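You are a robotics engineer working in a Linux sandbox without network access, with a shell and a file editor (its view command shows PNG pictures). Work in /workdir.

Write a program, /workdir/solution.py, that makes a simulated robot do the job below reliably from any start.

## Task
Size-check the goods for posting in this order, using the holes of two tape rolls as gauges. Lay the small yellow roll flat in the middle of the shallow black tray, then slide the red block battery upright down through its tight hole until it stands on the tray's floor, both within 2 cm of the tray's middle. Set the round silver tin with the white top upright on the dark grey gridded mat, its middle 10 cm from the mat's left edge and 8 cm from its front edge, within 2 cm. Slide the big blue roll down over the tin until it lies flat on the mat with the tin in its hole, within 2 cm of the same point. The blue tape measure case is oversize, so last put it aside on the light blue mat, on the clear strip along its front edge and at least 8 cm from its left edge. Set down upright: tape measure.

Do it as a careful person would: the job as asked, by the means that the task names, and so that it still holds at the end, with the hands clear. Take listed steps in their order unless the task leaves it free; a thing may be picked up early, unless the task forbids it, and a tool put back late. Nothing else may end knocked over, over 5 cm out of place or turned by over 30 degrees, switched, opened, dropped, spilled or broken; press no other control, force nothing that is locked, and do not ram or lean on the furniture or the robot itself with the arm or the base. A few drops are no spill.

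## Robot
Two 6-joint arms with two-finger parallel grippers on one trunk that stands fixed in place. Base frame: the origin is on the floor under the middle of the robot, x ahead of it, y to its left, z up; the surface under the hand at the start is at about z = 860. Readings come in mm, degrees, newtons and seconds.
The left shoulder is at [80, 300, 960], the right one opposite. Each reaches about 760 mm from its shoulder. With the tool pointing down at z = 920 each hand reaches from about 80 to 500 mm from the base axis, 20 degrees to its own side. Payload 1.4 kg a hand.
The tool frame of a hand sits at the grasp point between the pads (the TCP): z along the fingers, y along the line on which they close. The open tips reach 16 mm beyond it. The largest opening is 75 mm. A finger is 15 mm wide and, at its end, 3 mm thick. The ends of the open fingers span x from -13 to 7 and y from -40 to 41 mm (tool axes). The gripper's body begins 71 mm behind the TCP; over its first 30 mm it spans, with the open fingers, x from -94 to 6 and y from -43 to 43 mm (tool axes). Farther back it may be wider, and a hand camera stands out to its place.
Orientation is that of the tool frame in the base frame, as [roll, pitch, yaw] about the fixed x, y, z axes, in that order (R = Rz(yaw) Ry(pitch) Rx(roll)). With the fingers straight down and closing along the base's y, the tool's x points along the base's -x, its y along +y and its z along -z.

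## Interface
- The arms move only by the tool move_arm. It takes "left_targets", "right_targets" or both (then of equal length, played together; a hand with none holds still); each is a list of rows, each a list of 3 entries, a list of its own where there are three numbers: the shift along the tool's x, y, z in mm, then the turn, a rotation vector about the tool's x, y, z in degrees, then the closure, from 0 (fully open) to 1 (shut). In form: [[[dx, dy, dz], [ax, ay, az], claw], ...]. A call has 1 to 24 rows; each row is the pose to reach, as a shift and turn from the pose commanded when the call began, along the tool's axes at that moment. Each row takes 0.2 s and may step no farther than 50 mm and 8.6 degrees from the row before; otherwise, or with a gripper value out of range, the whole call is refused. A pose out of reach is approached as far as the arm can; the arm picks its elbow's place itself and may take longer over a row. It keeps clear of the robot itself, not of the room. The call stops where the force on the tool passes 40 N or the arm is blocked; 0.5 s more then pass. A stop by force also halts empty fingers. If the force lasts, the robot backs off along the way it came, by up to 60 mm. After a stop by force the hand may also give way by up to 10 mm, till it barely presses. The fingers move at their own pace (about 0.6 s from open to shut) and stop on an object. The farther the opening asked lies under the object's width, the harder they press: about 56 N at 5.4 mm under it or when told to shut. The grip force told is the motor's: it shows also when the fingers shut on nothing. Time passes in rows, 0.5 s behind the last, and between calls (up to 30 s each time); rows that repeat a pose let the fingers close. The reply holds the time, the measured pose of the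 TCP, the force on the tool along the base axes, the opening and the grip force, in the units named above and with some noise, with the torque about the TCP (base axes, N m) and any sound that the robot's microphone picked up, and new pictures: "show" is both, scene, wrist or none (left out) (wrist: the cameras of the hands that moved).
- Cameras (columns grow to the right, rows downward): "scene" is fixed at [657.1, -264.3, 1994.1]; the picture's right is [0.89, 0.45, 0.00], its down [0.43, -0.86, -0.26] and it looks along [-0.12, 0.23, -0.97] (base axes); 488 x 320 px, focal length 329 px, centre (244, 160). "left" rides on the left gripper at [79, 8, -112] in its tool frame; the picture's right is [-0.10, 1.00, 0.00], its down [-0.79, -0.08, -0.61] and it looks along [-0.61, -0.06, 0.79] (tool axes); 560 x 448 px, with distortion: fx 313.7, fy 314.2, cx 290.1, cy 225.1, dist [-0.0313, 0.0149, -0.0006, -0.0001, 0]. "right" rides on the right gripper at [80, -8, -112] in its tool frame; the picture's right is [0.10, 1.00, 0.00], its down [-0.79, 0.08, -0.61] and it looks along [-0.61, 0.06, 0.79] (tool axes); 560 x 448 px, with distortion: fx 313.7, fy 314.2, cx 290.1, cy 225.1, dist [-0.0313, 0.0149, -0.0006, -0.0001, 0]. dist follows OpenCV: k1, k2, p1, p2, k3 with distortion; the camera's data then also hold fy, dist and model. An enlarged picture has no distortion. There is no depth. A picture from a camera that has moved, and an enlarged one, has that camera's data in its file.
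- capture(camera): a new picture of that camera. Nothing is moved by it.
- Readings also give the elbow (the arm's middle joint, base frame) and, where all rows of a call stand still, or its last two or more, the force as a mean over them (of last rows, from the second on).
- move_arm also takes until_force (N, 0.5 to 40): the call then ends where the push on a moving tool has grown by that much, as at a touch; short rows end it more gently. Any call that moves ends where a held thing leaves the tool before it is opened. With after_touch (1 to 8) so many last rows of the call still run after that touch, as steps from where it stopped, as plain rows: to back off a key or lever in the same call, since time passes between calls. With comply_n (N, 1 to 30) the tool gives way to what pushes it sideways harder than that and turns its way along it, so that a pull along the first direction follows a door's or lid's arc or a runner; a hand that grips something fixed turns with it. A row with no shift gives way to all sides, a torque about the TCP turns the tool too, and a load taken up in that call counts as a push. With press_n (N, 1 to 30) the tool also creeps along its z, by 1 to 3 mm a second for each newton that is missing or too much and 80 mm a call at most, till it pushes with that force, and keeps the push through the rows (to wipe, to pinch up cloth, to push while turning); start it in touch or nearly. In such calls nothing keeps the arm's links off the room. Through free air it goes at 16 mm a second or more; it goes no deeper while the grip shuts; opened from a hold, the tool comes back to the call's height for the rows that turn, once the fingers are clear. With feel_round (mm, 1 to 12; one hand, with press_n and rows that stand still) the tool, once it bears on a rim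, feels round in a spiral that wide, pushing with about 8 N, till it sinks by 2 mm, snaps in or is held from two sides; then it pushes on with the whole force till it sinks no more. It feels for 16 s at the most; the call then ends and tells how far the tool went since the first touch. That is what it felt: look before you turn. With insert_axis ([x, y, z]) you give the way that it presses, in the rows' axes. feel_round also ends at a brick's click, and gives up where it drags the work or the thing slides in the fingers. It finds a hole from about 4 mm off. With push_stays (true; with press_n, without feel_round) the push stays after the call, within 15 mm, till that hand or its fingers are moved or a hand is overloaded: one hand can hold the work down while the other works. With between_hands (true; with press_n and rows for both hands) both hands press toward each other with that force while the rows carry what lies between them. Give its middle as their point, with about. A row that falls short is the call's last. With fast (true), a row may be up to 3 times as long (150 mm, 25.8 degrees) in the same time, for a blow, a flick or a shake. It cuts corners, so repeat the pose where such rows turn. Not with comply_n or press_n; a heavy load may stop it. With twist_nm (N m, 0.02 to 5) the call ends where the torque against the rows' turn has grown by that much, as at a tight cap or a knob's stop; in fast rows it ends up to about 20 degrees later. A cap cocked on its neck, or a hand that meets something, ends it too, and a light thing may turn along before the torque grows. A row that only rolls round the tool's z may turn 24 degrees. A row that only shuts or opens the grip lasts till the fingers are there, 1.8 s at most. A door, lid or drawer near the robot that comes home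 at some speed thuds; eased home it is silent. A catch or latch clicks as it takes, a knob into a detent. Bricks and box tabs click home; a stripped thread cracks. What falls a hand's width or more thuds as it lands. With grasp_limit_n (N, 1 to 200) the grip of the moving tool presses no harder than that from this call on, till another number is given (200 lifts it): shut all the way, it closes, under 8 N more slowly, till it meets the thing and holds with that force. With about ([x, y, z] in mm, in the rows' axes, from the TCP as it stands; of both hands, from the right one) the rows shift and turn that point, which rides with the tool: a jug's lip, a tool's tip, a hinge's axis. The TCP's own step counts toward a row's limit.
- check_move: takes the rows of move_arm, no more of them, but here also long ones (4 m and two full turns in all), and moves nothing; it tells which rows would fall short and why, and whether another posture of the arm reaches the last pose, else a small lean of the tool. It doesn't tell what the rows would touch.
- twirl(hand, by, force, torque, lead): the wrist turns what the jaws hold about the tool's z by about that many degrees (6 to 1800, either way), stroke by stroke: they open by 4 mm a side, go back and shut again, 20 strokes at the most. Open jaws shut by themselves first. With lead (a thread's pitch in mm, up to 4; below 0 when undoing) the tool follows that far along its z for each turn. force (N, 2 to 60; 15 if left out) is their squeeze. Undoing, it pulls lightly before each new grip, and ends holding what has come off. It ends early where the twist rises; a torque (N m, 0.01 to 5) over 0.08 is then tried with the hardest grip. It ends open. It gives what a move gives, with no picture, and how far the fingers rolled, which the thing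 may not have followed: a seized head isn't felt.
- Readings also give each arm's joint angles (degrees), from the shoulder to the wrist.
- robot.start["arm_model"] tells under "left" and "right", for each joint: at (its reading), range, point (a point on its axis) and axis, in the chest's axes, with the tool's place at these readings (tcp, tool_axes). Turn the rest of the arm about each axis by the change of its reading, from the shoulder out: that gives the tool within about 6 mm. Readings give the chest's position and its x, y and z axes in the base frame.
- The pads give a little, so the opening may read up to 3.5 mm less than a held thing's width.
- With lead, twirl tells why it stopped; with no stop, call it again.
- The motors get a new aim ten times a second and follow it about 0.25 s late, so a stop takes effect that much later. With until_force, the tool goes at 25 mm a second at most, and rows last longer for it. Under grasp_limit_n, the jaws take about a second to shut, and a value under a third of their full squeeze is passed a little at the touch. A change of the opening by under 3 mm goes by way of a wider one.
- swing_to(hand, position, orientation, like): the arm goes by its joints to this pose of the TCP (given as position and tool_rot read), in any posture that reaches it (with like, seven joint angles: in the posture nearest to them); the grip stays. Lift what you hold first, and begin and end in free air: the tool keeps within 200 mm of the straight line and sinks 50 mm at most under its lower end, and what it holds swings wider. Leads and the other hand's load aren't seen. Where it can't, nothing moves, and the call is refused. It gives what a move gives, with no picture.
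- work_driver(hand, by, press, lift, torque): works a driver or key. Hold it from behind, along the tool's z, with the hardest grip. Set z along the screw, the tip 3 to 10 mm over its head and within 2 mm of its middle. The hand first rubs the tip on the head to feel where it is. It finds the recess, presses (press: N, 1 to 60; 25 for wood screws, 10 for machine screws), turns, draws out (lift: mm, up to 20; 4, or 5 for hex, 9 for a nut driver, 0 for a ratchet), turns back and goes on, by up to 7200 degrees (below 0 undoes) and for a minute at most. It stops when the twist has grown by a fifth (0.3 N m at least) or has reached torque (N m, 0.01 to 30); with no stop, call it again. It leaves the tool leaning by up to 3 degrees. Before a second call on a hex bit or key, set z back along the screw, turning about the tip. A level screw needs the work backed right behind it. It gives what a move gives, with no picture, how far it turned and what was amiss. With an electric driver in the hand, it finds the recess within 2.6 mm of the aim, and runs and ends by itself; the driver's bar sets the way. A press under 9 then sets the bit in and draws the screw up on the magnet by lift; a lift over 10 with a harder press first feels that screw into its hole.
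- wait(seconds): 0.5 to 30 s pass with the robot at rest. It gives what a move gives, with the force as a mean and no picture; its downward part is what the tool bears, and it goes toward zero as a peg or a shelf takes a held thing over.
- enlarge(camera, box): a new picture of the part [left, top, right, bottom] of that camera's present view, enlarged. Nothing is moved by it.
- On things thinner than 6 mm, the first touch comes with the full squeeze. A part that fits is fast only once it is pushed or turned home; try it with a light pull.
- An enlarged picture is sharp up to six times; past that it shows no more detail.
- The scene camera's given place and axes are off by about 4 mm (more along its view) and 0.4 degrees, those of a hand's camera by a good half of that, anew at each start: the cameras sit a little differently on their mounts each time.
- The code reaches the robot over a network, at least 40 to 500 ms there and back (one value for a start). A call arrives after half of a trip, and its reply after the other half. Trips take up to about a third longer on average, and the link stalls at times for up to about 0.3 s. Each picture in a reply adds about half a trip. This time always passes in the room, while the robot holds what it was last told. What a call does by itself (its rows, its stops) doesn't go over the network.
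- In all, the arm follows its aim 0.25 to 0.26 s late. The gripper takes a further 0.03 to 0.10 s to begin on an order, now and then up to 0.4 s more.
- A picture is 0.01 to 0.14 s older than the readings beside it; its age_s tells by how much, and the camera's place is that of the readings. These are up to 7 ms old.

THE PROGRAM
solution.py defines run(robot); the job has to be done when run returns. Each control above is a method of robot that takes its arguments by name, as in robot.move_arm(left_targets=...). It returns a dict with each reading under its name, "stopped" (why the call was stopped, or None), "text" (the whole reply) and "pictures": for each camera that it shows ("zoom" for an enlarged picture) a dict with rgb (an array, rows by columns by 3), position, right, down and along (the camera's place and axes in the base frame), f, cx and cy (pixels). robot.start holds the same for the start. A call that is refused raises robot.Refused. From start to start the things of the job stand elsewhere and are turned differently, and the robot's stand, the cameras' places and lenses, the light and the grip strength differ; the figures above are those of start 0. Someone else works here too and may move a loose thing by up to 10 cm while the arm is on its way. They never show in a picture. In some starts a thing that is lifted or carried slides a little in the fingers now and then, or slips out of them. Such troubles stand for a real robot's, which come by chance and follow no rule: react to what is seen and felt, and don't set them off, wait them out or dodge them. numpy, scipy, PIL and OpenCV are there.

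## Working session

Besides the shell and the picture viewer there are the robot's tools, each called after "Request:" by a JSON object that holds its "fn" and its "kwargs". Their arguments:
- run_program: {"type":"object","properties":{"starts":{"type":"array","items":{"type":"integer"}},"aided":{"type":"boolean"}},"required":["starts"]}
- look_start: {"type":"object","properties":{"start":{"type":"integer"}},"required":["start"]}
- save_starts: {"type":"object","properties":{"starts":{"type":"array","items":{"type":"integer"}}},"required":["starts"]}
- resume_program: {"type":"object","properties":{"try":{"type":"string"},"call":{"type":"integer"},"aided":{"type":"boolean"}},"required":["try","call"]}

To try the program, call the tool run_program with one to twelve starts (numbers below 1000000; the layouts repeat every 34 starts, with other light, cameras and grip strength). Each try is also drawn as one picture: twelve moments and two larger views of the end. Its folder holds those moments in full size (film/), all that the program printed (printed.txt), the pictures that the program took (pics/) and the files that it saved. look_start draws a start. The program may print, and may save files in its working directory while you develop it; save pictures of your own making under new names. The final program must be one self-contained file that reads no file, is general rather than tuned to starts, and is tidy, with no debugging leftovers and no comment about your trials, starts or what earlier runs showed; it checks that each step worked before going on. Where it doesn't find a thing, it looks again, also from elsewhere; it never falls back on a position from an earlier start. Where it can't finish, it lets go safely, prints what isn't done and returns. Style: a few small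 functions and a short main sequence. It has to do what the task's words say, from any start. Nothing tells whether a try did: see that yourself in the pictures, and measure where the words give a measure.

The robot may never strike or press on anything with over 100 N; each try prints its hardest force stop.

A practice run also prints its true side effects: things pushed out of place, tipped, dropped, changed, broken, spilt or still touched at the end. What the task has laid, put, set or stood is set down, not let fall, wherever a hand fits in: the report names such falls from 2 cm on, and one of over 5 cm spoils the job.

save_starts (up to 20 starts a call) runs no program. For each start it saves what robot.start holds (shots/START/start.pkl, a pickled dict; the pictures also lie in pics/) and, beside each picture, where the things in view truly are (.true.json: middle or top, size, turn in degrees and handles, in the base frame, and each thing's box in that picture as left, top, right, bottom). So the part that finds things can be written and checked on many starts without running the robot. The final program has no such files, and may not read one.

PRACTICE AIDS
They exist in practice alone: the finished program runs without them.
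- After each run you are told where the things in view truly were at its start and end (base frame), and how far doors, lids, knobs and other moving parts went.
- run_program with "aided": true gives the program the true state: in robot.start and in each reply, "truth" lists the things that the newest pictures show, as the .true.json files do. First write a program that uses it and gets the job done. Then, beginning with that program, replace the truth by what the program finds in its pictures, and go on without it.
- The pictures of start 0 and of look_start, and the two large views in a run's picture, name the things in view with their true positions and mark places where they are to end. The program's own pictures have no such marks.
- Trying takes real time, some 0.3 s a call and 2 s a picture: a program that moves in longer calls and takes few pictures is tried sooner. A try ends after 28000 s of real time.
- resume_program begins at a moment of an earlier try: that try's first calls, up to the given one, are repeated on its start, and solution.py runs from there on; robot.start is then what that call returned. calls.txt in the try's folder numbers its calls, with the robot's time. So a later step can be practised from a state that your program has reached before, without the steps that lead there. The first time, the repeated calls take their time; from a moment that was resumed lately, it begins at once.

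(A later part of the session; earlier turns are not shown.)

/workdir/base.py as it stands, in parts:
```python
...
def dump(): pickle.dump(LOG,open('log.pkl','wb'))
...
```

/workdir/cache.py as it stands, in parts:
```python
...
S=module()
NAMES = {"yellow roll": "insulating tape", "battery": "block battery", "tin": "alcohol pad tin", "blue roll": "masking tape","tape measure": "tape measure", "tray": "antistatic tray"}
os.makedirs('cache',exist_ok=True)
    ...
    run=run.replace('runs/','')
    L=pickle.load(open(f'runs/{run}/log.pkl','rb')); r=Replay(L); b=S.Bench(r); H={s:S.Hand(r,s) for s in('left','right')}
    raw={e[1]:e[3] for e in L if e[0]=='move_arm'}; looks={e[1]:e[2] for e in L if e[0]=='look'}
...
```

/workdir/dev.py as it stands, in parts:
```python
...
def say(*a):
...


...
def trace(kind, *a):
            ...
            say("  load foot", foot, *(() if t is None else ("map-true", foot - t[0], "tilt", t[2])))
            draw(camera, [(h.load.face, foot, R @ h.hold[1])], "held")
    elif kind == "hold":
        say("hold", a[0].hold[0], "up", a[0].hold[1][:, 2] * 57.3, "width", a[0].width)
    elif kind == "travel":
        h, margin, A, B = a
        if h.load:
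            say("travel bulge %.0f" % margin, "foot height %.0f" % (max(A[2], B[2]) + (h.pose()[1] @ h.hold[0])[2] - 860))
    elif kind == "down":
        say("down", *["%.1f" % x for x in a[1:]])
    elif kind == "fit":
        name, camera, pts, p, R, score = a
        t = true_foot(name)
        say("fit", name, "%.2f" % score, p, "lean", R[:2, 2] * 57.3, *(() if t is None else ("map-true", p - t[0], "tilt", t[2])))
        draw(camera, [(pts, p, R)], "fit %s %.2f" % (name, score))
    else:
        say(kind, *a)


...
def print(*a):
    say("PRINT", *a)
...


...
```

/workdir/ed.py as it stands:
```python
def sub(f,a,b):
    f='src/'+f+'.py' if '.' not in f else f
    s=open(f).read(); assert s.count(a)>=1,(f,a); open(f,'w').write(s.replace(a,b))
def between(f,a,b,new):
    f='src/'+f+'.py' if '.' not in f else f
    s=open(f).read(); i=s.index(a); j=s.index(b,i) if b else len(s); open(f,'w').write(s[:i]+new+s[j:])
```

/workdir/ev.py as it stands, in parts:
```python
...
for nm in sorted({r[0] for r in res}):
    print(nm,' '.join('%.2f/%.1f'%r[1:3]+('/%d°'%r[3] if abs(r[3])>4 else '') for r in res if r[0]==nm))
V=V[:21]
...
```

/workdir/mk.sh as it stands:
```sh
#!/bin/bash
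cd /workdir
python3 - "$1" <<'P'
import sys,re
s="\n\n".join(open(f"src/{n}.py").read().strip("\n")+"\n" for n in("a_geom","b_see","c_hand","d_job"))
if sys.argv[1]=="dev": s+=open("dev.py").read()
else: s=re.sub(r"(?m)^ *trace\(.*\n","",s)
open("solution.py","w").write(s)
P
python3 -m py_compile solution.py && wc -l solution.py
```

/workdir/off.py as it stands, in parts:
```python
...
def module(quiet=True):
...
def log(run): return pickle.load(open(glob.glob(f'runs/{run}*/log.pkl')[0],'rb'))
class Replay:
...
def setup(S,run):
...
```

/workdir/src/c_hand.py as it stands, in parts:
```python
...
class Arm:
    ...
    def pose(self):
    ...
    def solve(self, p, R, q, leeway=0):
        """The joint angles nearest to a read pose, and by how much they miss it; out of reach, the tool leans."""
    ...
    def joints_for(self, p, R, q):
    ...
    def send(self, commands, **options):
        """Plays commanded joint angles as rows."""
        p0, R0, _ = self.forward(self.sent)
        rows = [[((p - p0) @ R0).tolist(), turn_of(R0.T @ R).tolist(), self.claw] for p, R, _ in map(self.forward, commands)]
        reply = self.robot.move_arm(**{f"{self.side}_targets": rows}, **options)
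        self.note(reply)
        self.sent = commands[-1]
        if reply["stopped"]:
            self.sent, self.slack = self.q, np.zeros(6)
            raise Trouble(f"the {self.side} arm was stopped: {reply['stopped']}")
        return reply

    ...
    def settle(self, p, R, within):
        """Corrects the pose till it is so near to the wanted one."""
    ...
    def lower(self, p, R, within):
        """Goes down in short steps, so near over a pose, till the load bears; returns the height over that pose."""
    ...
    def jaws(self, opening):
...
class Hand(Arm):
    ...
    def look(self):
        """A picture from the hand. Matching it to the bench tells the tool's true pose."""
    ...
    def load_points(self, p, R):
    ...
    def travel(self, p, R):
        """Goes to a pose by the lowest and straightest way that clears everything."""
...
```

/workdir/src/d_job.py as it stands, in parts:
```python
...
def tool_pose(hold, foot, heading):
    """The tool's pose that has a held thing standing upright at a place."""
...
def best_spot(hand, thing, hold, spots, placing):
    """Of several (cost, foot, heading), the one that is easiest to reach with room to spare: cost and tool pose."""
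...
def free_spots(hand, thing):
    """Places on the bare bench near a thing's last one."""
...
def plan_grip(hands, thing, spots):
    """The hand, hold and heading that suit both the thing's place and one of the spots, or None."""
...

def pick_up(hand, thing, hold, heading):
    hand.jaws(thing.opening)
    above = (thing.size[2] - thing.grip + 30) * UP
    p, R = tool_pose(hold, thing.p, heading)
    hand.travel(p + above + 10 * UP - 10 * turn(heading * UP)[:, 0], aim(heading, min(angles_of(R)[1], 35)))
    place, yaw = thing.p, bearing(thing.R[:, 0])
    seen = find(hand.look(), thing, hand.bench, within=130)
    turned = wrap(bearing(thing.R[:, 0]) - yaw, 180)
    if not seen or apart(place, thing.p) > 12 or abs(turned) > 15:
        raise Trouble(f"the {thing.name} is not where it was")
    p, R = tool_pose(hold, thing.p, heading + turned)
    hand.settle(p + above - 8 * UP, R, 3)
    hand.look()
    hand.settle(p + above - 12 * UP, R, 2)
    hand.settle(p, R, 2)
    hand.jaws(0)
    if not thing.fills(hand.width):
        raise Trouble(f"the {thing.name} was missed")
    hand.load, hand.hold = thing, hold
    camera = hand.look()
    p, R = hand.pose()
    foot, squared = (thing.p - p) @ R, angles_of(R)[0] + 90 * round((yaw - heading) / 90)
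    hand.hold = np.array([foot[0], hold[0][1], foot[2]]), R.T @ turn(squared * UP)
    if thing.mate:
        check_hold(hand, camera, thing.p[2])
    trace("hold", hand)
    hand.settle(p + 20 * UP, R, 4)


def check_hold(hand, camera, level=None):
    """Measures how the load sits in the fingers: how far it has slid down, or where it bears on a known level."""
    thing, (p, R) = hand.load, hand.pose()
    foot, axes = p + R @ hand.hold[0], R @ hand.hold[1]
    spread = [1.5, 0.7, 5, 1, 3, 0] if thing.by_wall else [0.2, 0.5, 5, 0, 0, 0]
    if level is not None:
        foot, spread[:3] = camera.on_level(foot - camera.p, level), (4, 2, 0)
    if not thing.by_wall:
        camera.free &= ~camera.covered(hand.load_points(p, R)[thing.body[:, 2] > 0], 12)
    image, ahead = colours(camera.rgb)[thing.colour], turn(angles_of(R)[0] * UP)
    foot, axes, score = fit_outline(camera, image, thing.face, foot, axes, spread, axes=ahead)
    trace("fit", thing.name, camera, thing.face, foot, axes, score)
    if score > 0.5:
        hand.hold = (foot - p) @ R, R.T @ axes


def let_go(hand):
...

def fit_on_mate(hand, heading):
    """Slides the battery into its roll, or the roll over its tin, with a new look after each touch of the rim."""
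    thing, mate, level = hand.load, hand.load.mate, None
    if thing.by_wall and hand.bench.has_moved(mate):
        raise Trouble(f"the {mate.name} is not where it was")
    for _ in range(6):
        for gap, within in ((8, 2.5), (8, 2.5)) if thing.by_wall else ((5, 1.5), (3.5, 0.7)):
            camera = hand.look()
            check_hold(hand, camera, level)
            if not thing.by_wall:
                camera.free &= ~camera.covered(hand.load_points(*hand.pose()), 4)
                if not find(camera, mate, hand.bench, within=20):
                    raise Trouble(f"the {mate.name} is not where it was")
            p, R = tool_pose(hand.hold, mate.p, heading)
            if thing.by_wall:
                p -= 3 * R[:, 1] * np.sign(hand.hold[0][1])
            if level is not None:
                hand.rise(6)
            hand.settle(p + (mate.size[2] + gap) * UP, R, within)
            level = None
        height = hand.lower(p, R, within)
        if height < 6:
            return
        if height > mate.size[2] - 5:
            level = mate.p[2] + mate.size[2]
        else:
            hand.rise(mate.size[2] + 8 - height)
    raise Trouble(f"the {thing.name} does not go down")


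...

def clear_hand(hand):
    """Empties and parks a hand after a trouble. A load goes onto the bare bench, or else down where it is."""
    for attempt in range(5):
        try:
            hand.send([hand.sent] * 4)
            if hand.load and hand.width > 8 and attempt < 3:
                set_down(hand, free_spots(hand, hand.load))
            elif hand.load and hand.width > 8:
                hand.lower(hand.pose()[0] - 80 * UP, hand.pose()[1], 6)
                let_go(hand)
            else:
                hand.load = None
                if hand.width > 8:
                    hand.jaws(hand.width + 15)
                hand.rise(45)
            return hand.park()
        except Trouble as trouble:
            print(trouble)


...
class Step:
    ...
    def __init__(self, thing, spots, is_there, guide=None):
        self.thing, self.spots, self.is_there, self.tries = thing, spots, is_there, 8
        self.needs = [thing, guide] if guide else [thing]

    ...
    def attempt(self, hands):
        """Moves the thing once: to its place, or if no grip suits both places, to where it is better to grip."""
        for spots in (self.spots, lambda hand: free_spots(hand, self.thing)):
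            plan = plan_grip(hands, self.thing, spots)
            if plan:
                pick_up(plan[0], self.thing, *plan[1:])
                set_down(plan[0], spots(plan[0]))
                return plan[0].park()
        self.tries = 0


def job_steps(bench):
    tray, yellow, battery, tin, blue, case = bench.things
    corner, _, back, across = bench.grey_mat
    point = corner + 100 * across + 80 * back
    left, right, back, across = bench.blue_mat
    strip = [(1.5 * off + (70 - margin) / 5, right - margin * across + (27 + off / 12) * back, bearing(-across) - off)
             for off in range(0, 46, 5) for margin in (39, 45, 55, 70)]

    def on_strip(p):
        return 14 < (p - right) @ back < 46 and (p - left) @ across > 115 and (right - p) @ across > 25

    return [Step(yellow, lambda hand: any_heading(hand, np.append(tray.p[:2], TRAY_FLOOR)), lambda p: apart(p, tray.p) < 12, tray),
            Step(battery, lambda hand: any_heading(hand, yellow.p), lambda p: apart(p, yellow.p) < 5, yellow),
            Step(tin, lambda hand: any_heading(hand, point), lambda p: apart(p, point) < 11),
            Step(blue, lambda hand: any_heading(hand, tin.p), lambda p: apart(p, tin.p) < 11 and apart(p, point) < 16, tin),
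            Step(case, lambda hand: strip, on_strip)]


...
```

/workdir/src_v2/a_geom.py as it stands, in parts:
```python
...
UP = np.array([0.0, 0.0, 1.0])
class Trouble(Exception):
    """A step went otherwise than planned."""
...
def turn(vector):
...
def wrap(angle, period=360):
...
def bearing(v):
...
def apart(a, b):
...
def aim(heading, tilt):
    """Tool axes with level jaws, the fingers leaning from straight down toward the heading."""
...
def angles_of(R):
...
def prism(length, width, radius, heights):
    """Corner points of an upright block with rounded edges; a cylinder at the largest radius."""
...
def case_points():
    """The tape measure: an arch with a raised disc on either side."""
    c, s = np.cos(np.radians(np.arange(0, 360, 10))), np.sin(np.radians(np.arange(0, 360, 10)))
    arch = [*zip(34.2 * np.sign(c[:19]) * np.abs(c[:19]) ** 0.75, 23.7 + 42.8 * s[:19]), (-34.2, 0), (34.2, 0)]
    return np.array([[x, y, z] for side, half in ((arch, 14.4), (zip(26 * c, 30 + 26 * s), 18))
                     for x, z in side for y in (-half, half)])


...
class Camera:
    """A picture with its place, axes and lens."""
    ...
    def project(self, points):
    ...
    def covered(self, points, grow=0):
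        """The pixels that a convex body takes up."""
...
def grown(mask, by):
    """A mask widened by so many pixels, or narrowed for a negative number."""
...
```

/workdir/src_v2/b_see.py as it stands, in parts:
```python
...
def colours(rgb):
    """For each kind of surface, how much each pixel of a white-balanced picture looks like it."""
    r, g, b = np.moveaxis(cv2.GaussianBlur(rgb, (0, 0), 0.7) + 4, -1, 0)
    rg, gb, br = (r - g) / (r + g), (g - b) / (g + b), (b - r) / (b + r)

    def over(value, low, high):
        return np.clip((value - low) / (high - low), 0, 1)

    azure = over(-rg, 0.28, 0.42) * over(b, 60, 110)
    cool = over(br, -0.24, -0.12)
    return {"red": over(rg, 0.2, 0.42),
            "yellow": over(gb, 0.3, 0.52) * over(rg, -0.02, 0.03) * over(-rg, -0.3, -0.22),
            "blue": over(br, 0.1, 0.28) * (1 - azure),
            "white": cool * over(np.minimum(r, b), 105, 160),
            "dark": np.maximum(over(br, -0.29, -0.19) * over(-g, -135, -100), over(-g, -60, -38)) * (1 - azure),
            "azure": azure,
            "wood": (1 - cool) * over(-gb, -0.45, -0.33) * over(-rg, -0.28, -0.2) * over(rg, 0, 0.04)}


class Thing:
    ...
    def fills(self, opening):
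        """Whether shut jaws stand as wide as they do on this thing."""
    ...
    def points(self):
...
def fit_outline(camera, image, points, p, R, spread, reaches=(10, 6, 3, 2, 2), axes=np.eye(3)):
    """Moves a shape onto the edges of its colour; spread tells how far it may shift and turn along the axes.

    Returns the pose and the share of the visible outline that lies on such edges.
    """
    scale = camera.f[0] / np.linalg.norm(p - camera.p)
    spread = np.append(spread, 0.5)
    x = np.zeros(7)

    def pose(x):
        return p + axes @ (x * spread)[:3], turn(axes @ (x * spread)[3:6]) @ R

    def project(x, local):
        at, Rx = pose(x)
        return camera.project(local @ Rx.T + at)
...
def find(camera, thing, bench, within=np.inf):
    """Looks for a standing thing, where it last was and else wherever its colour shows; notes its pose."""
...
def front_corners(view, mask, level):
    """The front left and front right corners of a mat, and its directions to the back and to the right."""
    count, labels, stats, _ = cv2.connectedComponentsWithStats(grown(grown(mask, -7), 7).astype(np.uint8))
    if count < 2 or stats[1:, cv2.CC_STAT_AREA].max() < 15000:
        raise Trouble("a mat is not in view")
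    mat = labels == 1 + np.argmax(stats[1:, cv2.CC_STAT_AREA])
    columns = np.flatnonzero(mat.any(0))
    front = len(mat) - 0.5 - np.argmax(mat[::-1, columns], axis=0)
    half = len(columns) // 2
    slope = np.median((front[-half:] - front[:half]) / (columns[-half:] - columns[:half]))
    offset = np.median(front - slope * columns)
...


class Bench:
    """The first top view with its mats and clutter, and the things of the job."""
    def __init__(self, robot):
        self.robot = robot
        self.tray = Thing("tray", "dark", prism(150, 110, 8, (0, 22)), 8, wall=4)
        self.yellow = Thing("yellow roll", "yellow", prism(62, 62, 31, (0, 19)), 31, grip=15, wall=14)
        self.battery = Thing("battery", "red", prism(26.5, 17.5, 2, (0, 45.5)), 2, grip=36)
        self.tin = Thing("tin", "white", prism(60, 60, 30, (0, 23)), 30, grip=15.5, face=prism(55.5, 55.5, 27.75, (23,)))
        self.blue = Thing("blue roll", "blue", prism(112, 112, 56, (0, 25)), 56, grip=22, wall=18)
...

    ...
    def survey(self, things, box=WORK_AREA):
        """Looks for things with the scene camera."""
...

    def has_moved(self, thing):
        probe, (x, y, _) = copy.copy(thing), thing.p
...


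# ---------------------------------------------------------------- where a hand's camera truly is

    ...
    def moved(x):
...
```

View /workdir/v/a.png

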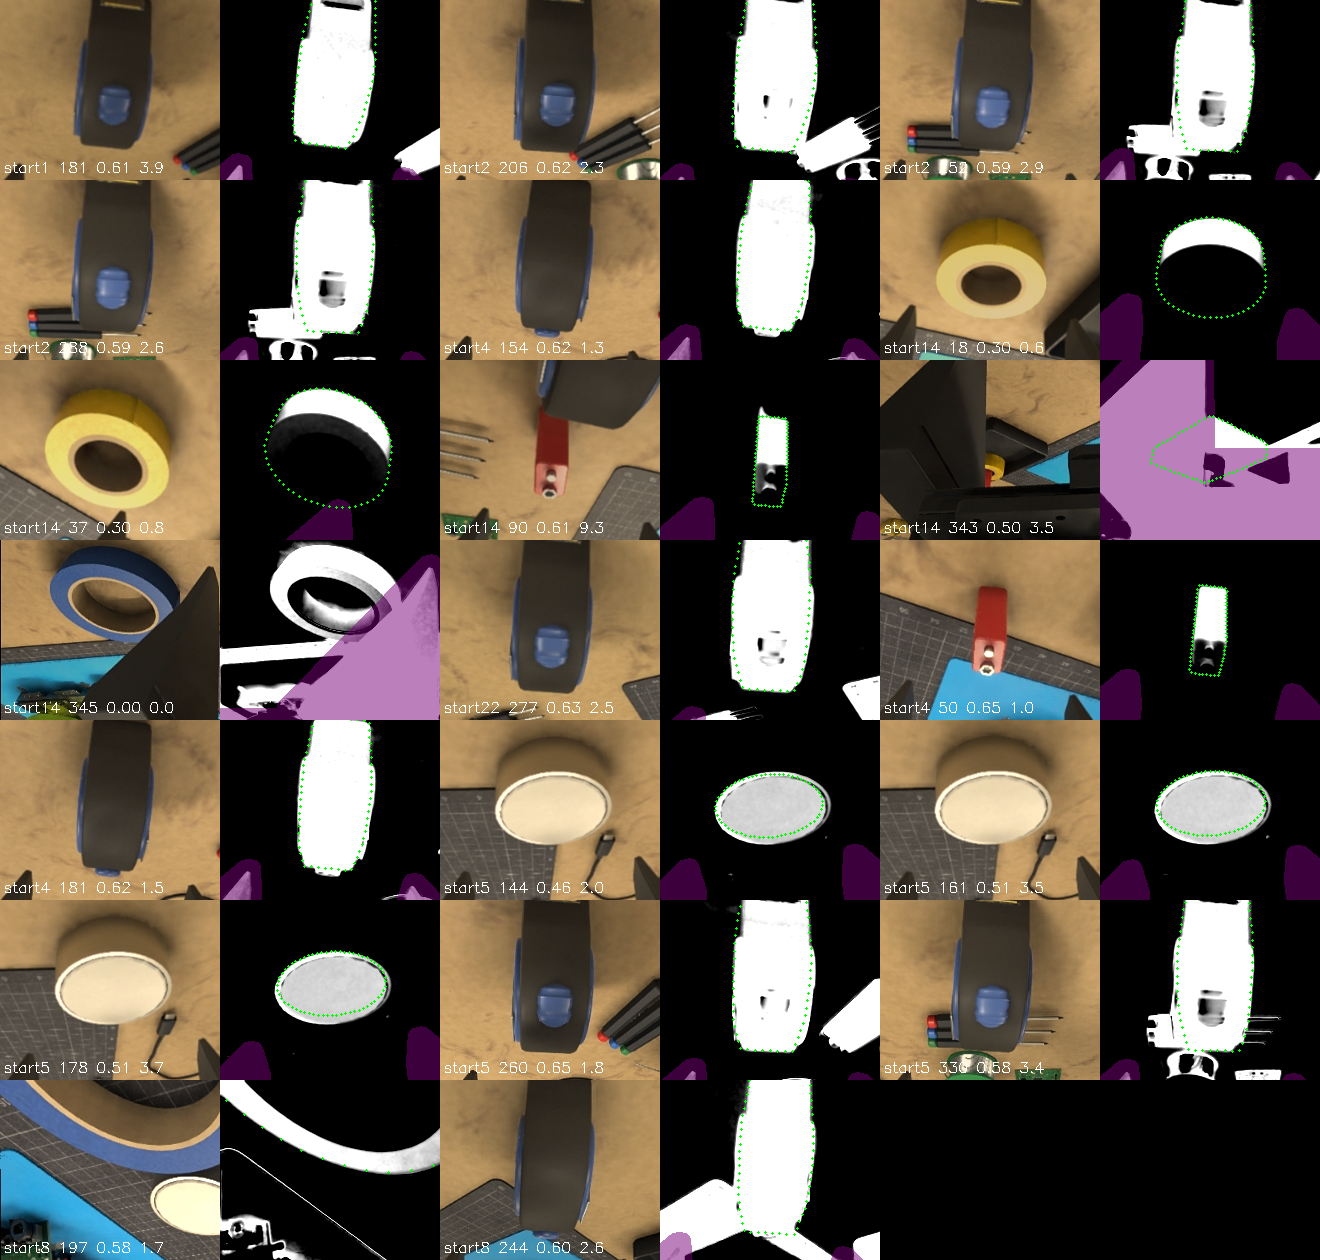

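```bash
cd /workdir && cat > cache2.py <<'E'
# caches first top views (white balanced) with truth
from off import *
import os
S=module(); os.makedirs('cache2',exist_ok=True)
for run in sys.argv[1:]:
    run=run.replace('runs/','')
    L=pickle.load(open(f'runs/{run}/log.pkl','rb')); r=Replay(L); b=S.Bench(r)
    T0={}
    for e in L:
        T0.update({t['name']:t for t in e[3].get('truth') or [] if 'centre' in t})
        if e[0]=='capture': break
    pickle.dump(dict(rgb=b.view.rgb.astype(np.float16),cam={k:v for k,v in b.view.__dict__.items() if k!='rgb'},truth=T0,blue=b.blue_mat,grey=b.grey_mat,poses={t.name:(t.p,t.R) for t in b.things}),open(f'cache2/{run[4:]}.pkl','wb'))
E
python3 cache2.py runs/009_start3 runs/010* runs/011* && cat > t16.py <<'E'
from off import *
import cv2
S=module(); L,b,H=setup(S,'011_start9'); del L
V=[]
for f in sorted(glob.glob('cache2/*')):
    o=pickle.load(open(f,'rb')); cam=S.Camera.__new__(S.Camera); cam.__dict__.update(o['cam']); cam.rgb=o['rgb'].astype(np.float32)
    g=cv2.GaussianBlur(cam.rgb,(0,0),.7)[...,1]; c=cv2.morphologyEx(g,cv2.MORPH_CLOSE,np.ones((9,9),np.uint8))
    t=b.case; t.p,t.R=o['poses']['tape measure']; m=cam.covered(t.points(),-4)
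    l,r,back,ac=o['grey']; mm=cam.covered(np.array([r,r+80*back,r-60*ac,r-60*ac+80*back]),-3)
    print(f[7:-4],'case',np.percentile(g[m],[10,50,90]),np.percentile(c[m],[10,50,90]),'mat',np.percentile(g[mm],[5,50]),np.percentile(c[mm],[2,10,50]))
    u=cam.project(t.p+30*S.UP).astype(int); V.append(cv2.resize(np.clip(cam.rgb[u[1]-58:u[1]+58,u[0]-58:u[0]+58,::-1],0,255).astype(np.uint8),(232,232)))
V+=[V[0]*0]*(-len(V)%5); cv2.imwrite('v/a.png',np.vstack([np.hstack(V[i:i+5]) for i in range(0,len(V),5)]))
E
python3 t16.py
```

```text
start0 case [48.3 64.3 86.9] [50.8 67.4 96.2] mat [69.4 76.9] [73.5 83.5 89.8]
start1 case [42.1 54.4 80.7] [43.2 57.3 87.6] mat [0. 0.] [0. 0. 0.]
start14 case [47.6 58.5 78.7] [51.5 60.3 80.1] mat [0. 0.] [0. 0. 0.]
start2 case [47.6 60.9 81.5] [52.  63.5 96.9] mat [66.4 73.4] [72.9 77.4 85.4]
start22 case [48.3 60.9 78.3] [53.8 62.8 86.1] mat [73.2 81. ] [77.5 86.  94.8]
start3 case [45.1 58.5 97.4] [50.2 61.2 98.9] mat [60.1 73.4] [62.4 73.6 86.5]
start4 case [47.2 61.2 67. ] [49.7 62.7 83.8] mat [65.7 75.6] [67.9 77.8 88.7]
start5 case [48.2 60.7 80.2] [53.7 63.8 86.3] mat [70.1 77.9] [74.7 83.5 89.9]
start8 case [45.7 63.1 97.8] [55.8 64.7 99. ] mat [62.2 71.2] [61.8 78.8 86.6]
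start9 case [45.3 60.2 65. ] [45.8 61.9 66.1] mat [67.1 74.1] [71.8 80.5 85.2]
```

View /workdir/v/a.png

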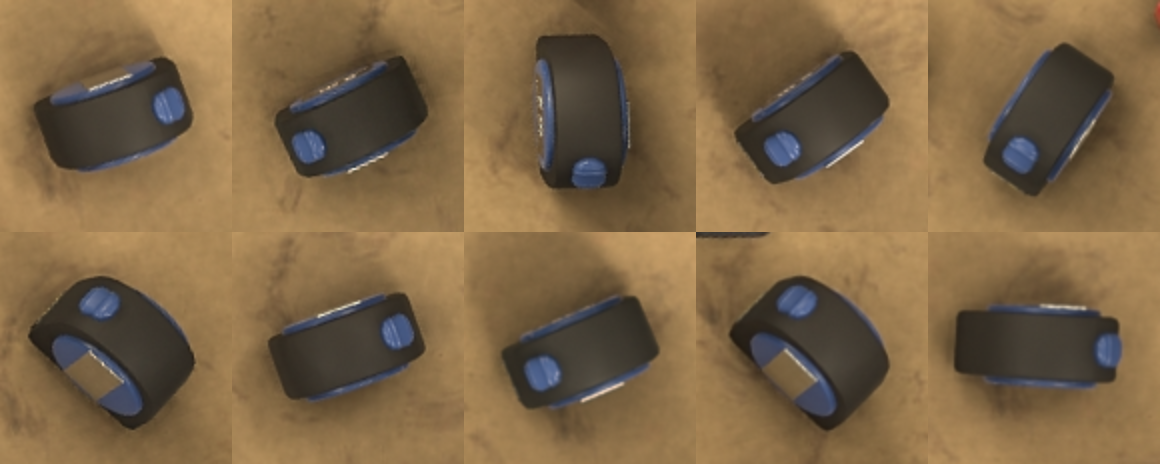

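```bash
cd /workdir && cat > t17.py <<'E'
from off import *
import cv2
S=module(); V=[]
for f in sorted(glob.glob('cache2/*')):
    o=pickle.load(open(f,'rb')); print(f[7:-4],o['grey'][0][:2],o['grey'][1][:2],round(S.apart(*o['grey'][:2])),'|',o['blue'][0][:2],o['blue'][1][:2],round(S.apart(*o['blue'][:2])))
for run in('011_start14','010_start1'):
    L,b,H=setup(S,run); del L
    im=np.clip(b.view.rgb,0,255).astype(np.uint8)[:,:,::-1].copy(); im[b.clutter]=im[b.clutter]//2+np.uint8([0,0,100]); V.append(im[:520])
cv2.imwrite('v/a.png',np.vstack(V))
E
python3 t17.py
```

```text
start0 [618.1 371.9] [ 618.1 -230.1] 602 | [646.4 177. ] [ 652.4 -160.6] 338
start1 [586.4 355.1] [ 555.1 -617.5] 973 | [600.2 163.8] [ 606.  -169.4] 333
start14 [566.6 315.2] [ 564.6 -619.1] 934 | [595.5 121.2] [ 599.5 -214.6] 336
start2 [617.2 366.1] [ 615.2 -232.8] 599 | [645.2 172.7] [ 649.2 -163.6] 336
start22 [569.8 310.6] [ 571.8 -289.2] 600 | [599.8 117.9] [ 605.7 -219.2] 337
start3 [561.  314.3] [ 566.9 -285.5] 600 | [592.7 121.4] [ 600.6 -215.2] 337
start4 [575.9 312.2] [ 571.9 -287.7] 600 | [603.1 118.8] [ 607.  -218.2] 337
start5 [566.6 368.1] [ 564.6 -234.9] 603 | [595.1 173.6] [ 599.  -165.6] 339
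start8 [556.8 304.1] [ 558.8 -287.7] 592 | [586.3 114. ] [ 592.2 -219.1] 333
start9 [620.4 394.5] [ 618.4 -196.4] 591 | [648.3 205.3] [ 652.3 -127.9] 333
```

View /workdir/v/a.png

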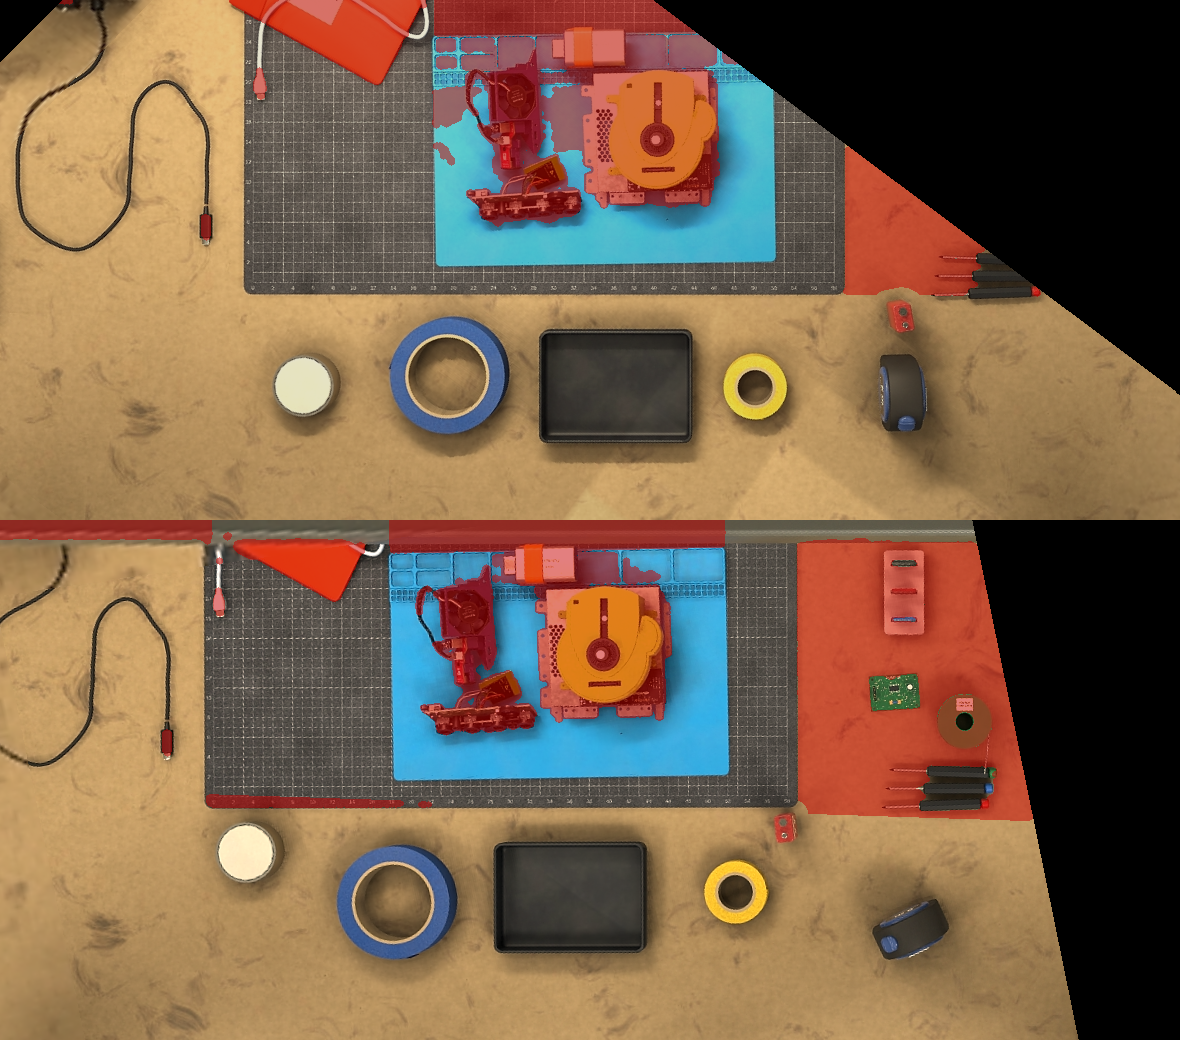

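```bash
cd /workdir && cat > e2.py <<'E'
from ed import *
sub('b_see','azure = over(-rg, 0.28, 0.42) * over(b, 60, 110)','azure = over(0.7 * gb - rg, 0.1, 0.24) * over(b, 60, 110) * over(br, 0, 0.1)')
sub('b_see','"red": over(rg, 0.2, 0.42)','"red": over(rg - 0.6 * gb, 0.07, 0.33)')
sub('b_see','"yellow": over(gb, 0.3, 0.52) * over(rg, -0.02, 0.03) * over(-rg, -0.3, -0.22)','"yellow": over(gb - 1.5 * rg, 0.08, 0.3) * over(rg, -0.02, 0.02)')
sub('b_see','grown(grown(mask, -7), 7)','grown(grown(mask & view.free, -7), 7)')
sub('b_see','spread = np.append(spread, 0.5)','spread = np.append(spread, 0.4 * max(scale, 1))')
E
python3 e2.py; cat > ev2.py <<'E'
from off import *
import cv2
S=module(); L,b,H=setup(S,'011_start9'); del L
NAMES = {"yellow roll": "insulating tape", "battery": "block battery", "tin": "alcohol pad tin", "blue roll": "masking tape","tape measure": "tape measure", "tray": "antistatic tray"}
rows={t.name:'' for t in b.things}; V=[]
for f in sorted(glob.glob('cache2/*')):
    o=pickle.load(open(f,'rb')); cam=S.Camera.__new__(S.Camera); cam.__dict__.update(o['cam']); cam.rgb=o['rgb'].astype(np.float32)
    b.blue_mat=o['blue']; b.levels=b.levels*0+860; got={}
    S.trace=lambda k,*a: got.update({a[0]:a[1]})
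    for t in b.things: t.p=None
    for t in b.things: S.find(cam,t,b)
    ok=[t for t in b.things if t.p is not None]; T={t.name:o['truth'][NAMES[t.name]] for t in ok}
    A=np.array([[*t.p[:2],1] for t in ok]); B=np.array([t.p[:2]-T[t.name]['centre'][:2] for t in ok]); A-=A.mean(0)*[1,1,0]
    E=B-A@np.linalg.solve(A.T@A+np.diag([3e4,1e3,0]),A.T@B)
    for t in b.things:
        rows[t.name]+=' %.2f/%.1f'%(got[t.name],np.hypot(*E[ok.index(t)]))+('' if t.is_round else '/%d'%S.wrap(S.bearing(t.R[:,0])-T[t.name]['yaw'],180)) if t in ok else ' MISS(%s %.2f)'%(f[7:-4],got[t.name])
    c=S.colours(cam.rgb); V.append(cv2.resize(np.dstack([np.maximum(c['azure']*.6,c['blue']),np.maximum(c['yellow'],c['azure']*.6),np.maximum(c['red'],c['yellow'])])[:520]*255,None,fx=.38,fy=.38,interpolation=cv2.INTER_AREA))
for k,v in rows.items(): print(k,v)
V=V[:18]; V+=[V[0]*0]*(-len(V)%3); cv2.imwrite('v/b.png',np.vstack([np.hstack(V[i:i+3]) for i in range(0,len(V),3)]))
E
python3 ev.py; python3 ev2.py
```

```text
battery 0.79/0.9 0.83/0.6 0.76/0.2 0.62/9.1 0.86/0.9 0.80/0.8 0.87/1.4 0.81/0.9 0.84/1.5
blue roll 0.92/0.5 0.80/0.8 0.95/0.2 1.00/0.2 0.91/0.3 1.00/0.4 1.00/0.4 1.00/0.8 1.00/0.2 0.99/0.1 1.00/0.2 0.58/1.8 0.88/1.4
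tape measure 0.69/2.2 0.61/3.9/-5° 0.63/3.8/6° 0.60/2.8/5° 0.58/2.5/4° 0.61/1.4 0.65/2.7/4° 0.63/1.7 0.65/1.9 0.59/3.4/5° 0.60/2.7
tin 0.91/3.0 1.00/2.6 0.91/2.3 0.97/3.2 0.98/2.6 0.99/2.3 0.98/3.1 0.94/1.0 0.94/2.3 0.77/0.7 0.78/1.0 0.82/1.2 0.99/3.2 1.00/2.9
tray 0.50/3.5 0.00/0.0
yellow roll 0.96/0.5 1.00/0.3 1.00/0.4 1.00/0.5 0.55/0.5 0.97/0.7 0.96/0.9 0.98/0.6 1.00/0.5 0.99/0.8 1.00/0.4 1.00/1.0
yellow roll+ 0.94/0.5 1.00/0.7 0.92/0.3 0.82/1.5 0.98/0.4 1.00/0.6 0.98/0.8 1.00/0.4 0.96/1.9
tray  1.00/0.2/0 0.98/0.4/0 1.00/0.3/0 1.00/0.1/0 1.00/0.1/0 1.00/0.2/0 1.00/0.3/0 1.00/0.4/0 1.00/0.4/0 1.00/0.8/0
yellow roll  1.00/0.5 1.00/0.1 1.00/0.5 1.00/0.1 1.00/0.4 1.00/0.1 1.00/0.6 0.99/0.2 1.00/0.4 1.00/0.5
battery  0.86/0.9/0 0.74/0.8/0 0.99/0.3/0 0.99/0.4/0 0.97/0.7/0 0.98/0.8/0 0.78/0.9/-1 0.84/0.6/0 0.93/0.7/-1 0.96/0.9/0
tin  0.99/0.3 1.00/0.2 1.00/0.5 1.00/0.3 MISS(start22 0.48) 0.99/0.3 0.99/0.3 1.00/0.4 0.90/0.6 1.00/0.8
blue roll  1.00/0.5 0.99/0.3 1.00/0.4 1.00/0.4 1.00/0.1 1.00/0.3 1.00/0.6 1.00/0.1 0.99/0.6 0.98/0.4
tape measure  0.77/1.0/3 0.92/0.6/0 0.82/0.6/0 0.92/0.3/0 0.82/1.1/0 0.89/0.6/0 0.86/0.9/0 0.85/0.7/1 0.89/0.4/0 0.78/1.2/1[ WARN:0@17.345] global loadsave.cpp:1063 imwrite_ Unsupported depth image for selected encoder is fallbacked to CV_8U.
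```

View /workdir/v/b.png

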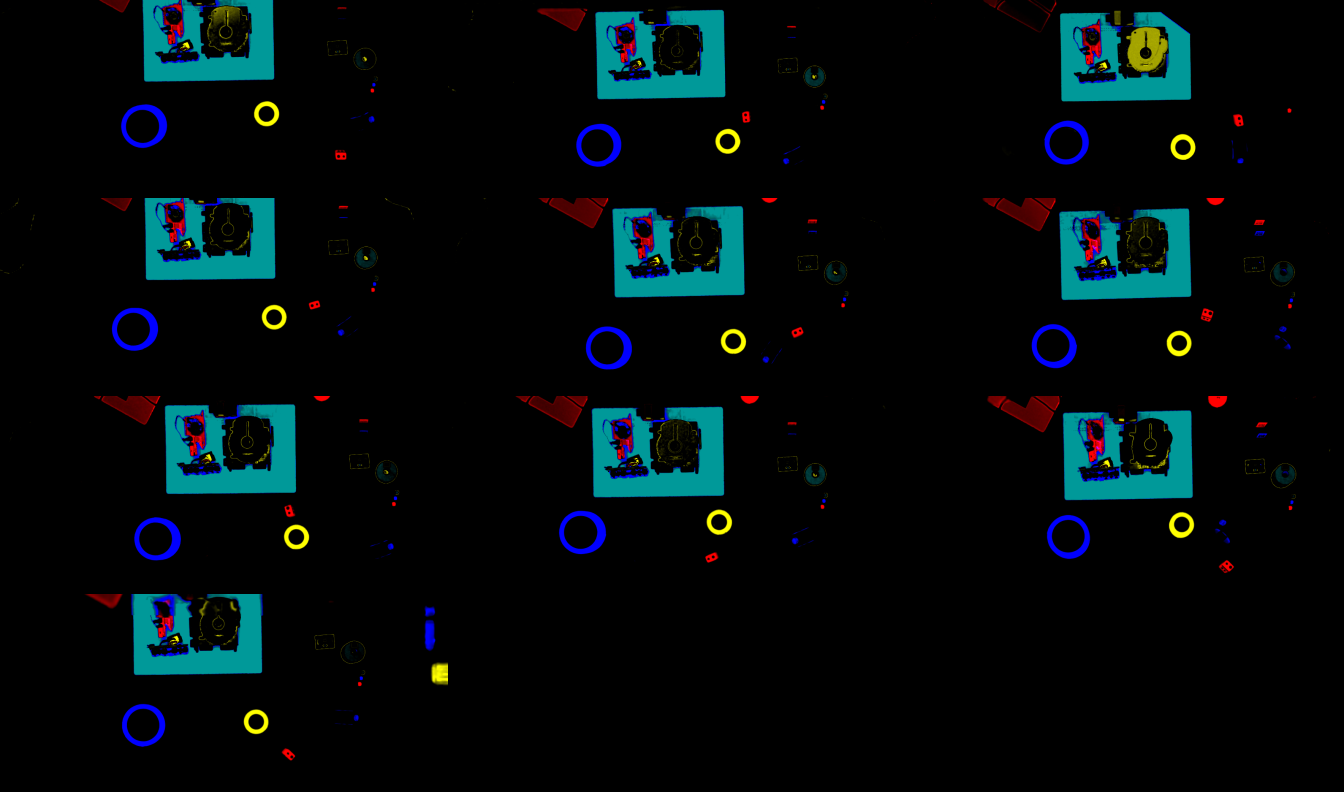

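```bash
cd /workdir && cat > t18.py <<'E'
from off import *
import cv2
S=module(); V=[]
for f in sorted(glob.glob('cache2/*')):
    o=pickle.load(open(f,'rb')); cam=S.Camera.__new__(S.Camera); cam.__dict__.update(o['cam']); cam.rgb=o['rgb'].astype(np.float32)
    p=o['poses']['tin'][0]; p=np.array([*o['truth']['alcohol pad tin']['centre'][:2],860]) if p is None else p
    u=cam.project(p+23*S.UP).astype(int); c=cam.rgb[u[1]-46:u[1]+46,u[0]-46:u[0]+46]; print(f[7:-4],c[46,46],end=';')
    V.append(cv2.resize(np.vstack([np.clip(c[...,::-1],0,255),np.dstack([S.colours(c)['white']*255]*3)]).astype(np.uint8),None,fx=1.5,fy=1.5))
cv2.imwrite('v/a.png',np.hstack(V))
E
python3 t18.py
```

```text
start0 [245.8 224.1 184.9];start1 [260.5 238.1 195.1];start14 [230.4 227.8 190.4];start2 [247.8 226.8 186.8];start22 [246.1 226.1 183.9];start3 [260.8 237.8 193.9];start4 [246.6 227.2 185.6];start5 [246.4 223.5 182.4];start8 [260.5 239.6 196.4];start9 [275.8 253.1 206.8];
```

View /workdir/v/a.png

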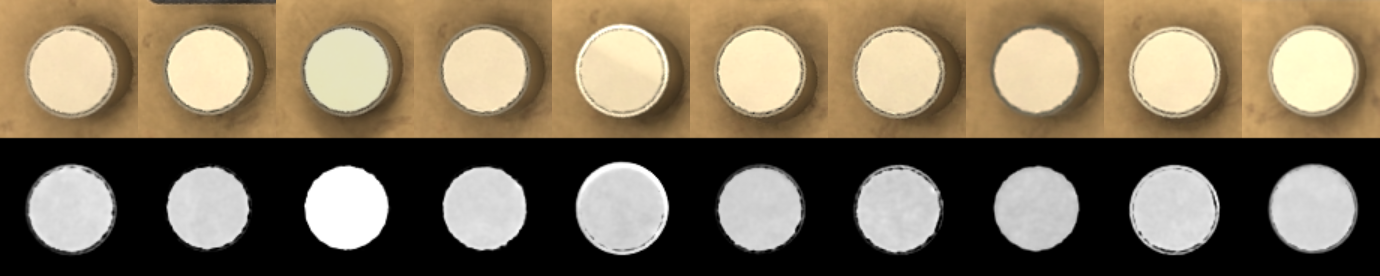

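```bash
cd /workdir && python3 - <<'E'
from ed import *
sub('b_see','face=prism(55.5, 55.5, 27.75, (23,))','face=prism(58, 58, 29, (23.5,))')
sub('a_geom','((arch, 14.4), (zip(26 * c, 30 + 26 * s), 18))','((arch, 14.8), (zip(26 * c, 30 + 26 * s), 18.6))')
E
python3 ev.py tin tape; python3 ev2.py 2>/dev/null | grep "^tin\|^tape"
```

```text
tape measure 0.74/4.2 0.64/4.1 0.70/2.9/4° 0.65/1.8/4° 0.63/1.9/4° 0.71/2.1 0.71/2.6 0.71/2.2 0.71/1.4 0.63/2.5/4° 0.60/2.2
tin 0.99/3.4 1.00/2.8 1.00/2.6 1.00/3.4 1.00/2.9 1.00/2.6 1.00/3.3 0.84/1.5 0.91/2.5 0.83/1.8 0.82/1.8 0.82/1.8 1.00/3.5 1.00/3.2
tin  0.98/0.6 0.86/0.4 0.97/0.6 0.94/0.6 1.00/0.4 0.95/0.7 0.96/0.5 0.98/0.5 0.99/0.5 1.00/0.9
tape measure  0.82/0.6/3 0.92/0.7/1 0.87/0.6/0 0.93/0.0/0 0.84/0.8/-2 0.90/1.0/0 0.85/1.0/0 0.83/0.7/1 0.91/0.5/0 0.81/1.2/-4
```

```bash
cd /workdir && cat > e3.py <<'E'
from ed import *
sub('b_see','(23.5,)','(22.3,)')
sub('b_see','        self.robot = robot\n        self.tray','        self.robot, self.doubts = robot, []\n        self.tray')
between('b_see','    def has_moved(','# ---------------------------------------------------------------- where a hand','''    def confirm(self, thing, camera=None, within=8):
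        """The place at which a hand's picture, or else the scene camera, shows a thing that should not have moved.

        The same doubt is raised only once, as a survey has settled it by the next time.
        """
        probe, (x, y, _) = copy.copy(thing), thing.p
        if camera is None:
            self.survey([probe], (x - 40, x + 40, y - 40, y + 40))
        if camera and not find(camera, probe, self, within=130) or apart(probe.p, thing.p) > within:
            doubt = np.append(thing.p, probe.p)
            if all(np.abs(doubt - old).max() > 5 for old in self.doubts):
                self.doubts.append(doubt)
                raise Trouble(f"the {thing.name} does not seem to be where it was")
            return thing.p
        return probe.p


''')
sub('c_hand','''        reply = self.robot.move_arm(**{f"{self.side}_targets": rows}, **options)
''','''        try:
            reply = self.robot.move_arm(**{f"{self.side}_targets": rows}, **options)
        except self.robot.Refused as refusal:
            raise Trouble(f"a move of the {self.side} arm was refused: {refusal}")
''')
between('d_job','def pick_up(','def check_hold(','''def pick_up(hand, thing, hold, heading):
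    hand.jaws(thing.opening)
    above = (thing.size[2] - thing.grip + 20) * UP
    p, R = tool_pose(hold, thing.p, heading)
    hand.travel(p + above + 20 * UP - 10 * turn(heading * UP)[:, 0], aim(heading, min(angles_of(R)[1], 35)))
    hand.bench.confirm(thing, hand.look())
    hand.settle(p + above, R, 3)
    hand.bench.confirm(thing, hand.look(), within=12)
    hand.settle(p + above - 4 * UP, R, 2)
    hand.settle(p, R, 2)
    hand.jaws(0)
    if not thing.fills(hand.width):
        raise Trouble(f"the {thing.name} was missed")
    hand.load, hand.hold = thing, hold
    camera = hand.look()
    p, R = hand.pose()
    foot, quarters = (thing.p - p) @ R, round((bearing(thing.R[:, 0]) - heading) / 90)
    hand.hold = np.array([foot[0], hold[0][1], foot[2]]), aim(0, angles_of(R)[1]).T @ turn(90 * quarters * UP)
    if thing.mate:
        check_hold(hand, camera, thing.p[2])
    trace("hold", hand)
    hand.settle(p + 20 * UP, R, 4)


''')
sub('d_job','    if score > 0.5:\n        hand.hold','    if score > 0.7:\n        hand.hold')
between('d_job','def fit_on_mate(','def clear_hand(','''def line_up(hand, heading, gap, within, nudge):
    """Looks at the load and its mate and brings the load over it; returns the tool's pose with the load home."""
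    thing, mate, camera = hand.load, hand.load.mate, hand.look()
    check_hold(hand, camera)
    if not thing.by_wall:
        camera.free &= ~camera.covered(hand.load_points(*hand.pose()), 4)
        mate.p = hand.bench.confirm(mate, camera)
    finger_room = -3 * np.sign(hand.hold[0][1]) * thing.by_wall
    p, R = tool_pose(hand.hold, mate.p + turn(heading * UP) @ [nudge, finger_room, 0], heading)
    hand.settle(p + (mate.size[2] + gap) * UP, R, within)
    return p, R


def fit_on_mate(hand, heading):
    """Slides the battery into its roll, or the roll over its tin; after a touch of the rim it lifts and looks again."""
    thing, mate = hand.load, hand.load.mate
    for attempt, nudge in enumerate((0, 0, 0, 3, -3)):
        for gap, within in ((9, 3), (7, 2.5)) if thing.by_wall else ((6, 1.5), (3.5, 0.8)):
            p, R = line_up(hand, heading, gap, within, nudge)
        height = hand.lower(p, R, within)
        if height < 7:
            return
        if attempt and not thing.by_wall:
            check_hold(hand, hand.look(), mate.p[2] + mate.size[2])
        hand.settle(hand.pose()[0] + (12 if height > mate.size[2] - 4 else 28) * UP, R, 4)
    raise Trouble(f"the {thing.name} does not go down")


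def set_down(hand, spots, guide=None):
    """Carries the load to the best of some spots, which may lie in or round a guide, and lets go once it bears."""
    thing = hand.load
    _, p, R = best_spot(hand, thing, hand.hold, spots, placing=True)
    if p is None:
        raise Trouble(f"the place of the {thing.name} is out of reach")
    hand.travel(p + (guide.size[2] + 11 if guide else 18) * UP, R)
    if guide and guide is not hand.bench.yellow:
        hand.bench.confirm(guide)
    if guide and thing.mate:
        fit_on_mate(hand, angles_of(R)[0])
    else:
        hand.look()
        hand.settle(p + 12 * UP, R, 3.5)
        hand.lower(p, R, 6)
    let_go(hand)


''')
sub('d_job','''        self.thing, self.spots, self.is_there, self.tries = thing, spots, is_there, 8
''','''        self.thing, self.spots, self.is_there, self.guide, self.tries = thing, spots, is_there, guide, 9
''')
sub('d_job','''        for spots in (self.spots, lambda hand: free_spots(hand, self.thing)):''','''        for spots, guide in ((self.spots, self.guide), (lambda hand: free_spots(hand, self.thing), None)):''')
sub('d_job','set_down(plan[0], spots(plan[0]))','set_down(plan[0], spots(plan[0]), guide)')
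sub('d_job','strip = [(1.5 * off','strip = [(2 * off')
sub('dev.py','''    elif kind == "down":
        say("down", *["%.1f" % x for x in a[1:]])''','''    elif kind == "down":
        say("down", *["%.1f" % x for x in a[1:]])
    elif kind == "point":
        say("point", a[0], "blue", a[1])''')
sub('d_job','    left, right, back, across = bench.blue_mat\n','    left, right, back, across = bench.blue_mat\n    trace("point", point, right)\n')
E
python3 e3.py && ./mk.sh dev && cat > t10.py <<'E'
from off import *
import time
S=module()
for run in sys.argv[1:]:
    L,b,H=setup(S,run); del L; t=time.time(); out=run
    for st in S.job_steps(b):
        pl=S.plan_grip(H,st.thing,st.spots)
        if not pl: out+=' NOPLAN'; pl=S.plan_grip(H,st.thing,lambda h:S.free_spots(h,st.thing)); st.spots=lambda h:S.free_spots(h,st.thing)
        p0,R0=S.tool_pose(pl[1],st.thing.p,pl[2]); q0,m0=pl[0].joints_for(p0,R0,np.array([0,50,70,30,90,0.]))
        c,p,R=S.best_spot(pl[0],st.thing,pl[1],st.spots(pl[0]),True); q,m=pl[0].joints_for(p,R,np.array([0,50,70,30,90,0.]))
        st.thing.p=p+R@pl[1][0]; out+=' | %s t%d h%d>%d J%d>%d c%d'%(pl[0].side[0],round(S.angles_of(R)[1]),S.wrap(pl[2]),S.angles_of(R)[0],q0[2],q[2],c)+(' miss %.1f %.1f'%(m0,m) if m0+m>.3 else '')
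    print(out,'%.0fs'%(time.time()-t))
E
python3 t10.py 010_start0 010_start1 010_start2 011_start4 011_start8 011_start9 011_start14 011_start22
```

```text
1115 solution.py
010_start0 | r t35 h17>17 J83>69 c2 | r t35 h0>32 J117>67 c0 | l t50 h7>-2 J114>62 c0 | l t50 h-14>-17 J114>65 c2 | r t60 h-67>50 J91>55 c91 16s
010_start1 | r t25 h15>18 J94>68 c2 | r t25 h6>33 J71>65 c0 | l t40 h0>-4 J108>63 c0 | l t40 h-18>-19 J113>66 c2 | r t60 h-63>66 J116>61 c58 13s
010_start2 | r t30 h15>17 J81>59 c4 | r t35 h16>32 J81>68 c0 | l t50 h3>-18 J110>60 c2 | l t50 h-12>11 J119>66 c1 | r t60 h-53>50 J109>58 c88 16s
011_start4 | r t20 h10>29 J89>69 c1 | r t25 h14>29 J69>75 c0 | l t40 h-1>-8 J119>59 c1 | l t40 h-20>6 J111>62 c3 | r t60 h-70>65 J117>60 c59 13s
011_start8 | r t20 h-46>29 J67>75 c1 | r t20 h-45>29 J108>71 c0 | l t40 h-3>-9 J117>67 c0 | l t40 h-24>-9 J106>65 c0 | r t60 h45>71 J118>57 c52 13s
011_start9 | r t35 h21>19 J92>59 c4 | r t40 h46>34 J119>69 c0 | l t50 h-15>0 J107>61 c0 | l t50 h-14>14 J118>64 c1 NOPLAN | r t20 h82>-4 J46>70 c0 14s
011_start14 | r t25 h14>15 J99>80 c2 | r t20 h10>30 J65>68 c0 | l t40 h-7>-8 J120>64 c0 | l t40 h-24>6 J106>67 c2 | r t60 h0>65 J142>62 c58 14s
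011_start22 | r t20 h59>29 J85>71 c1 | r t20 h-66>29 J73>67 c0 | l t40 h-2>-8 J114>62 c0 | l t40 h-22>6 J115>65 c2 | r t60 h-36>65 J133>59 c60 14s
```

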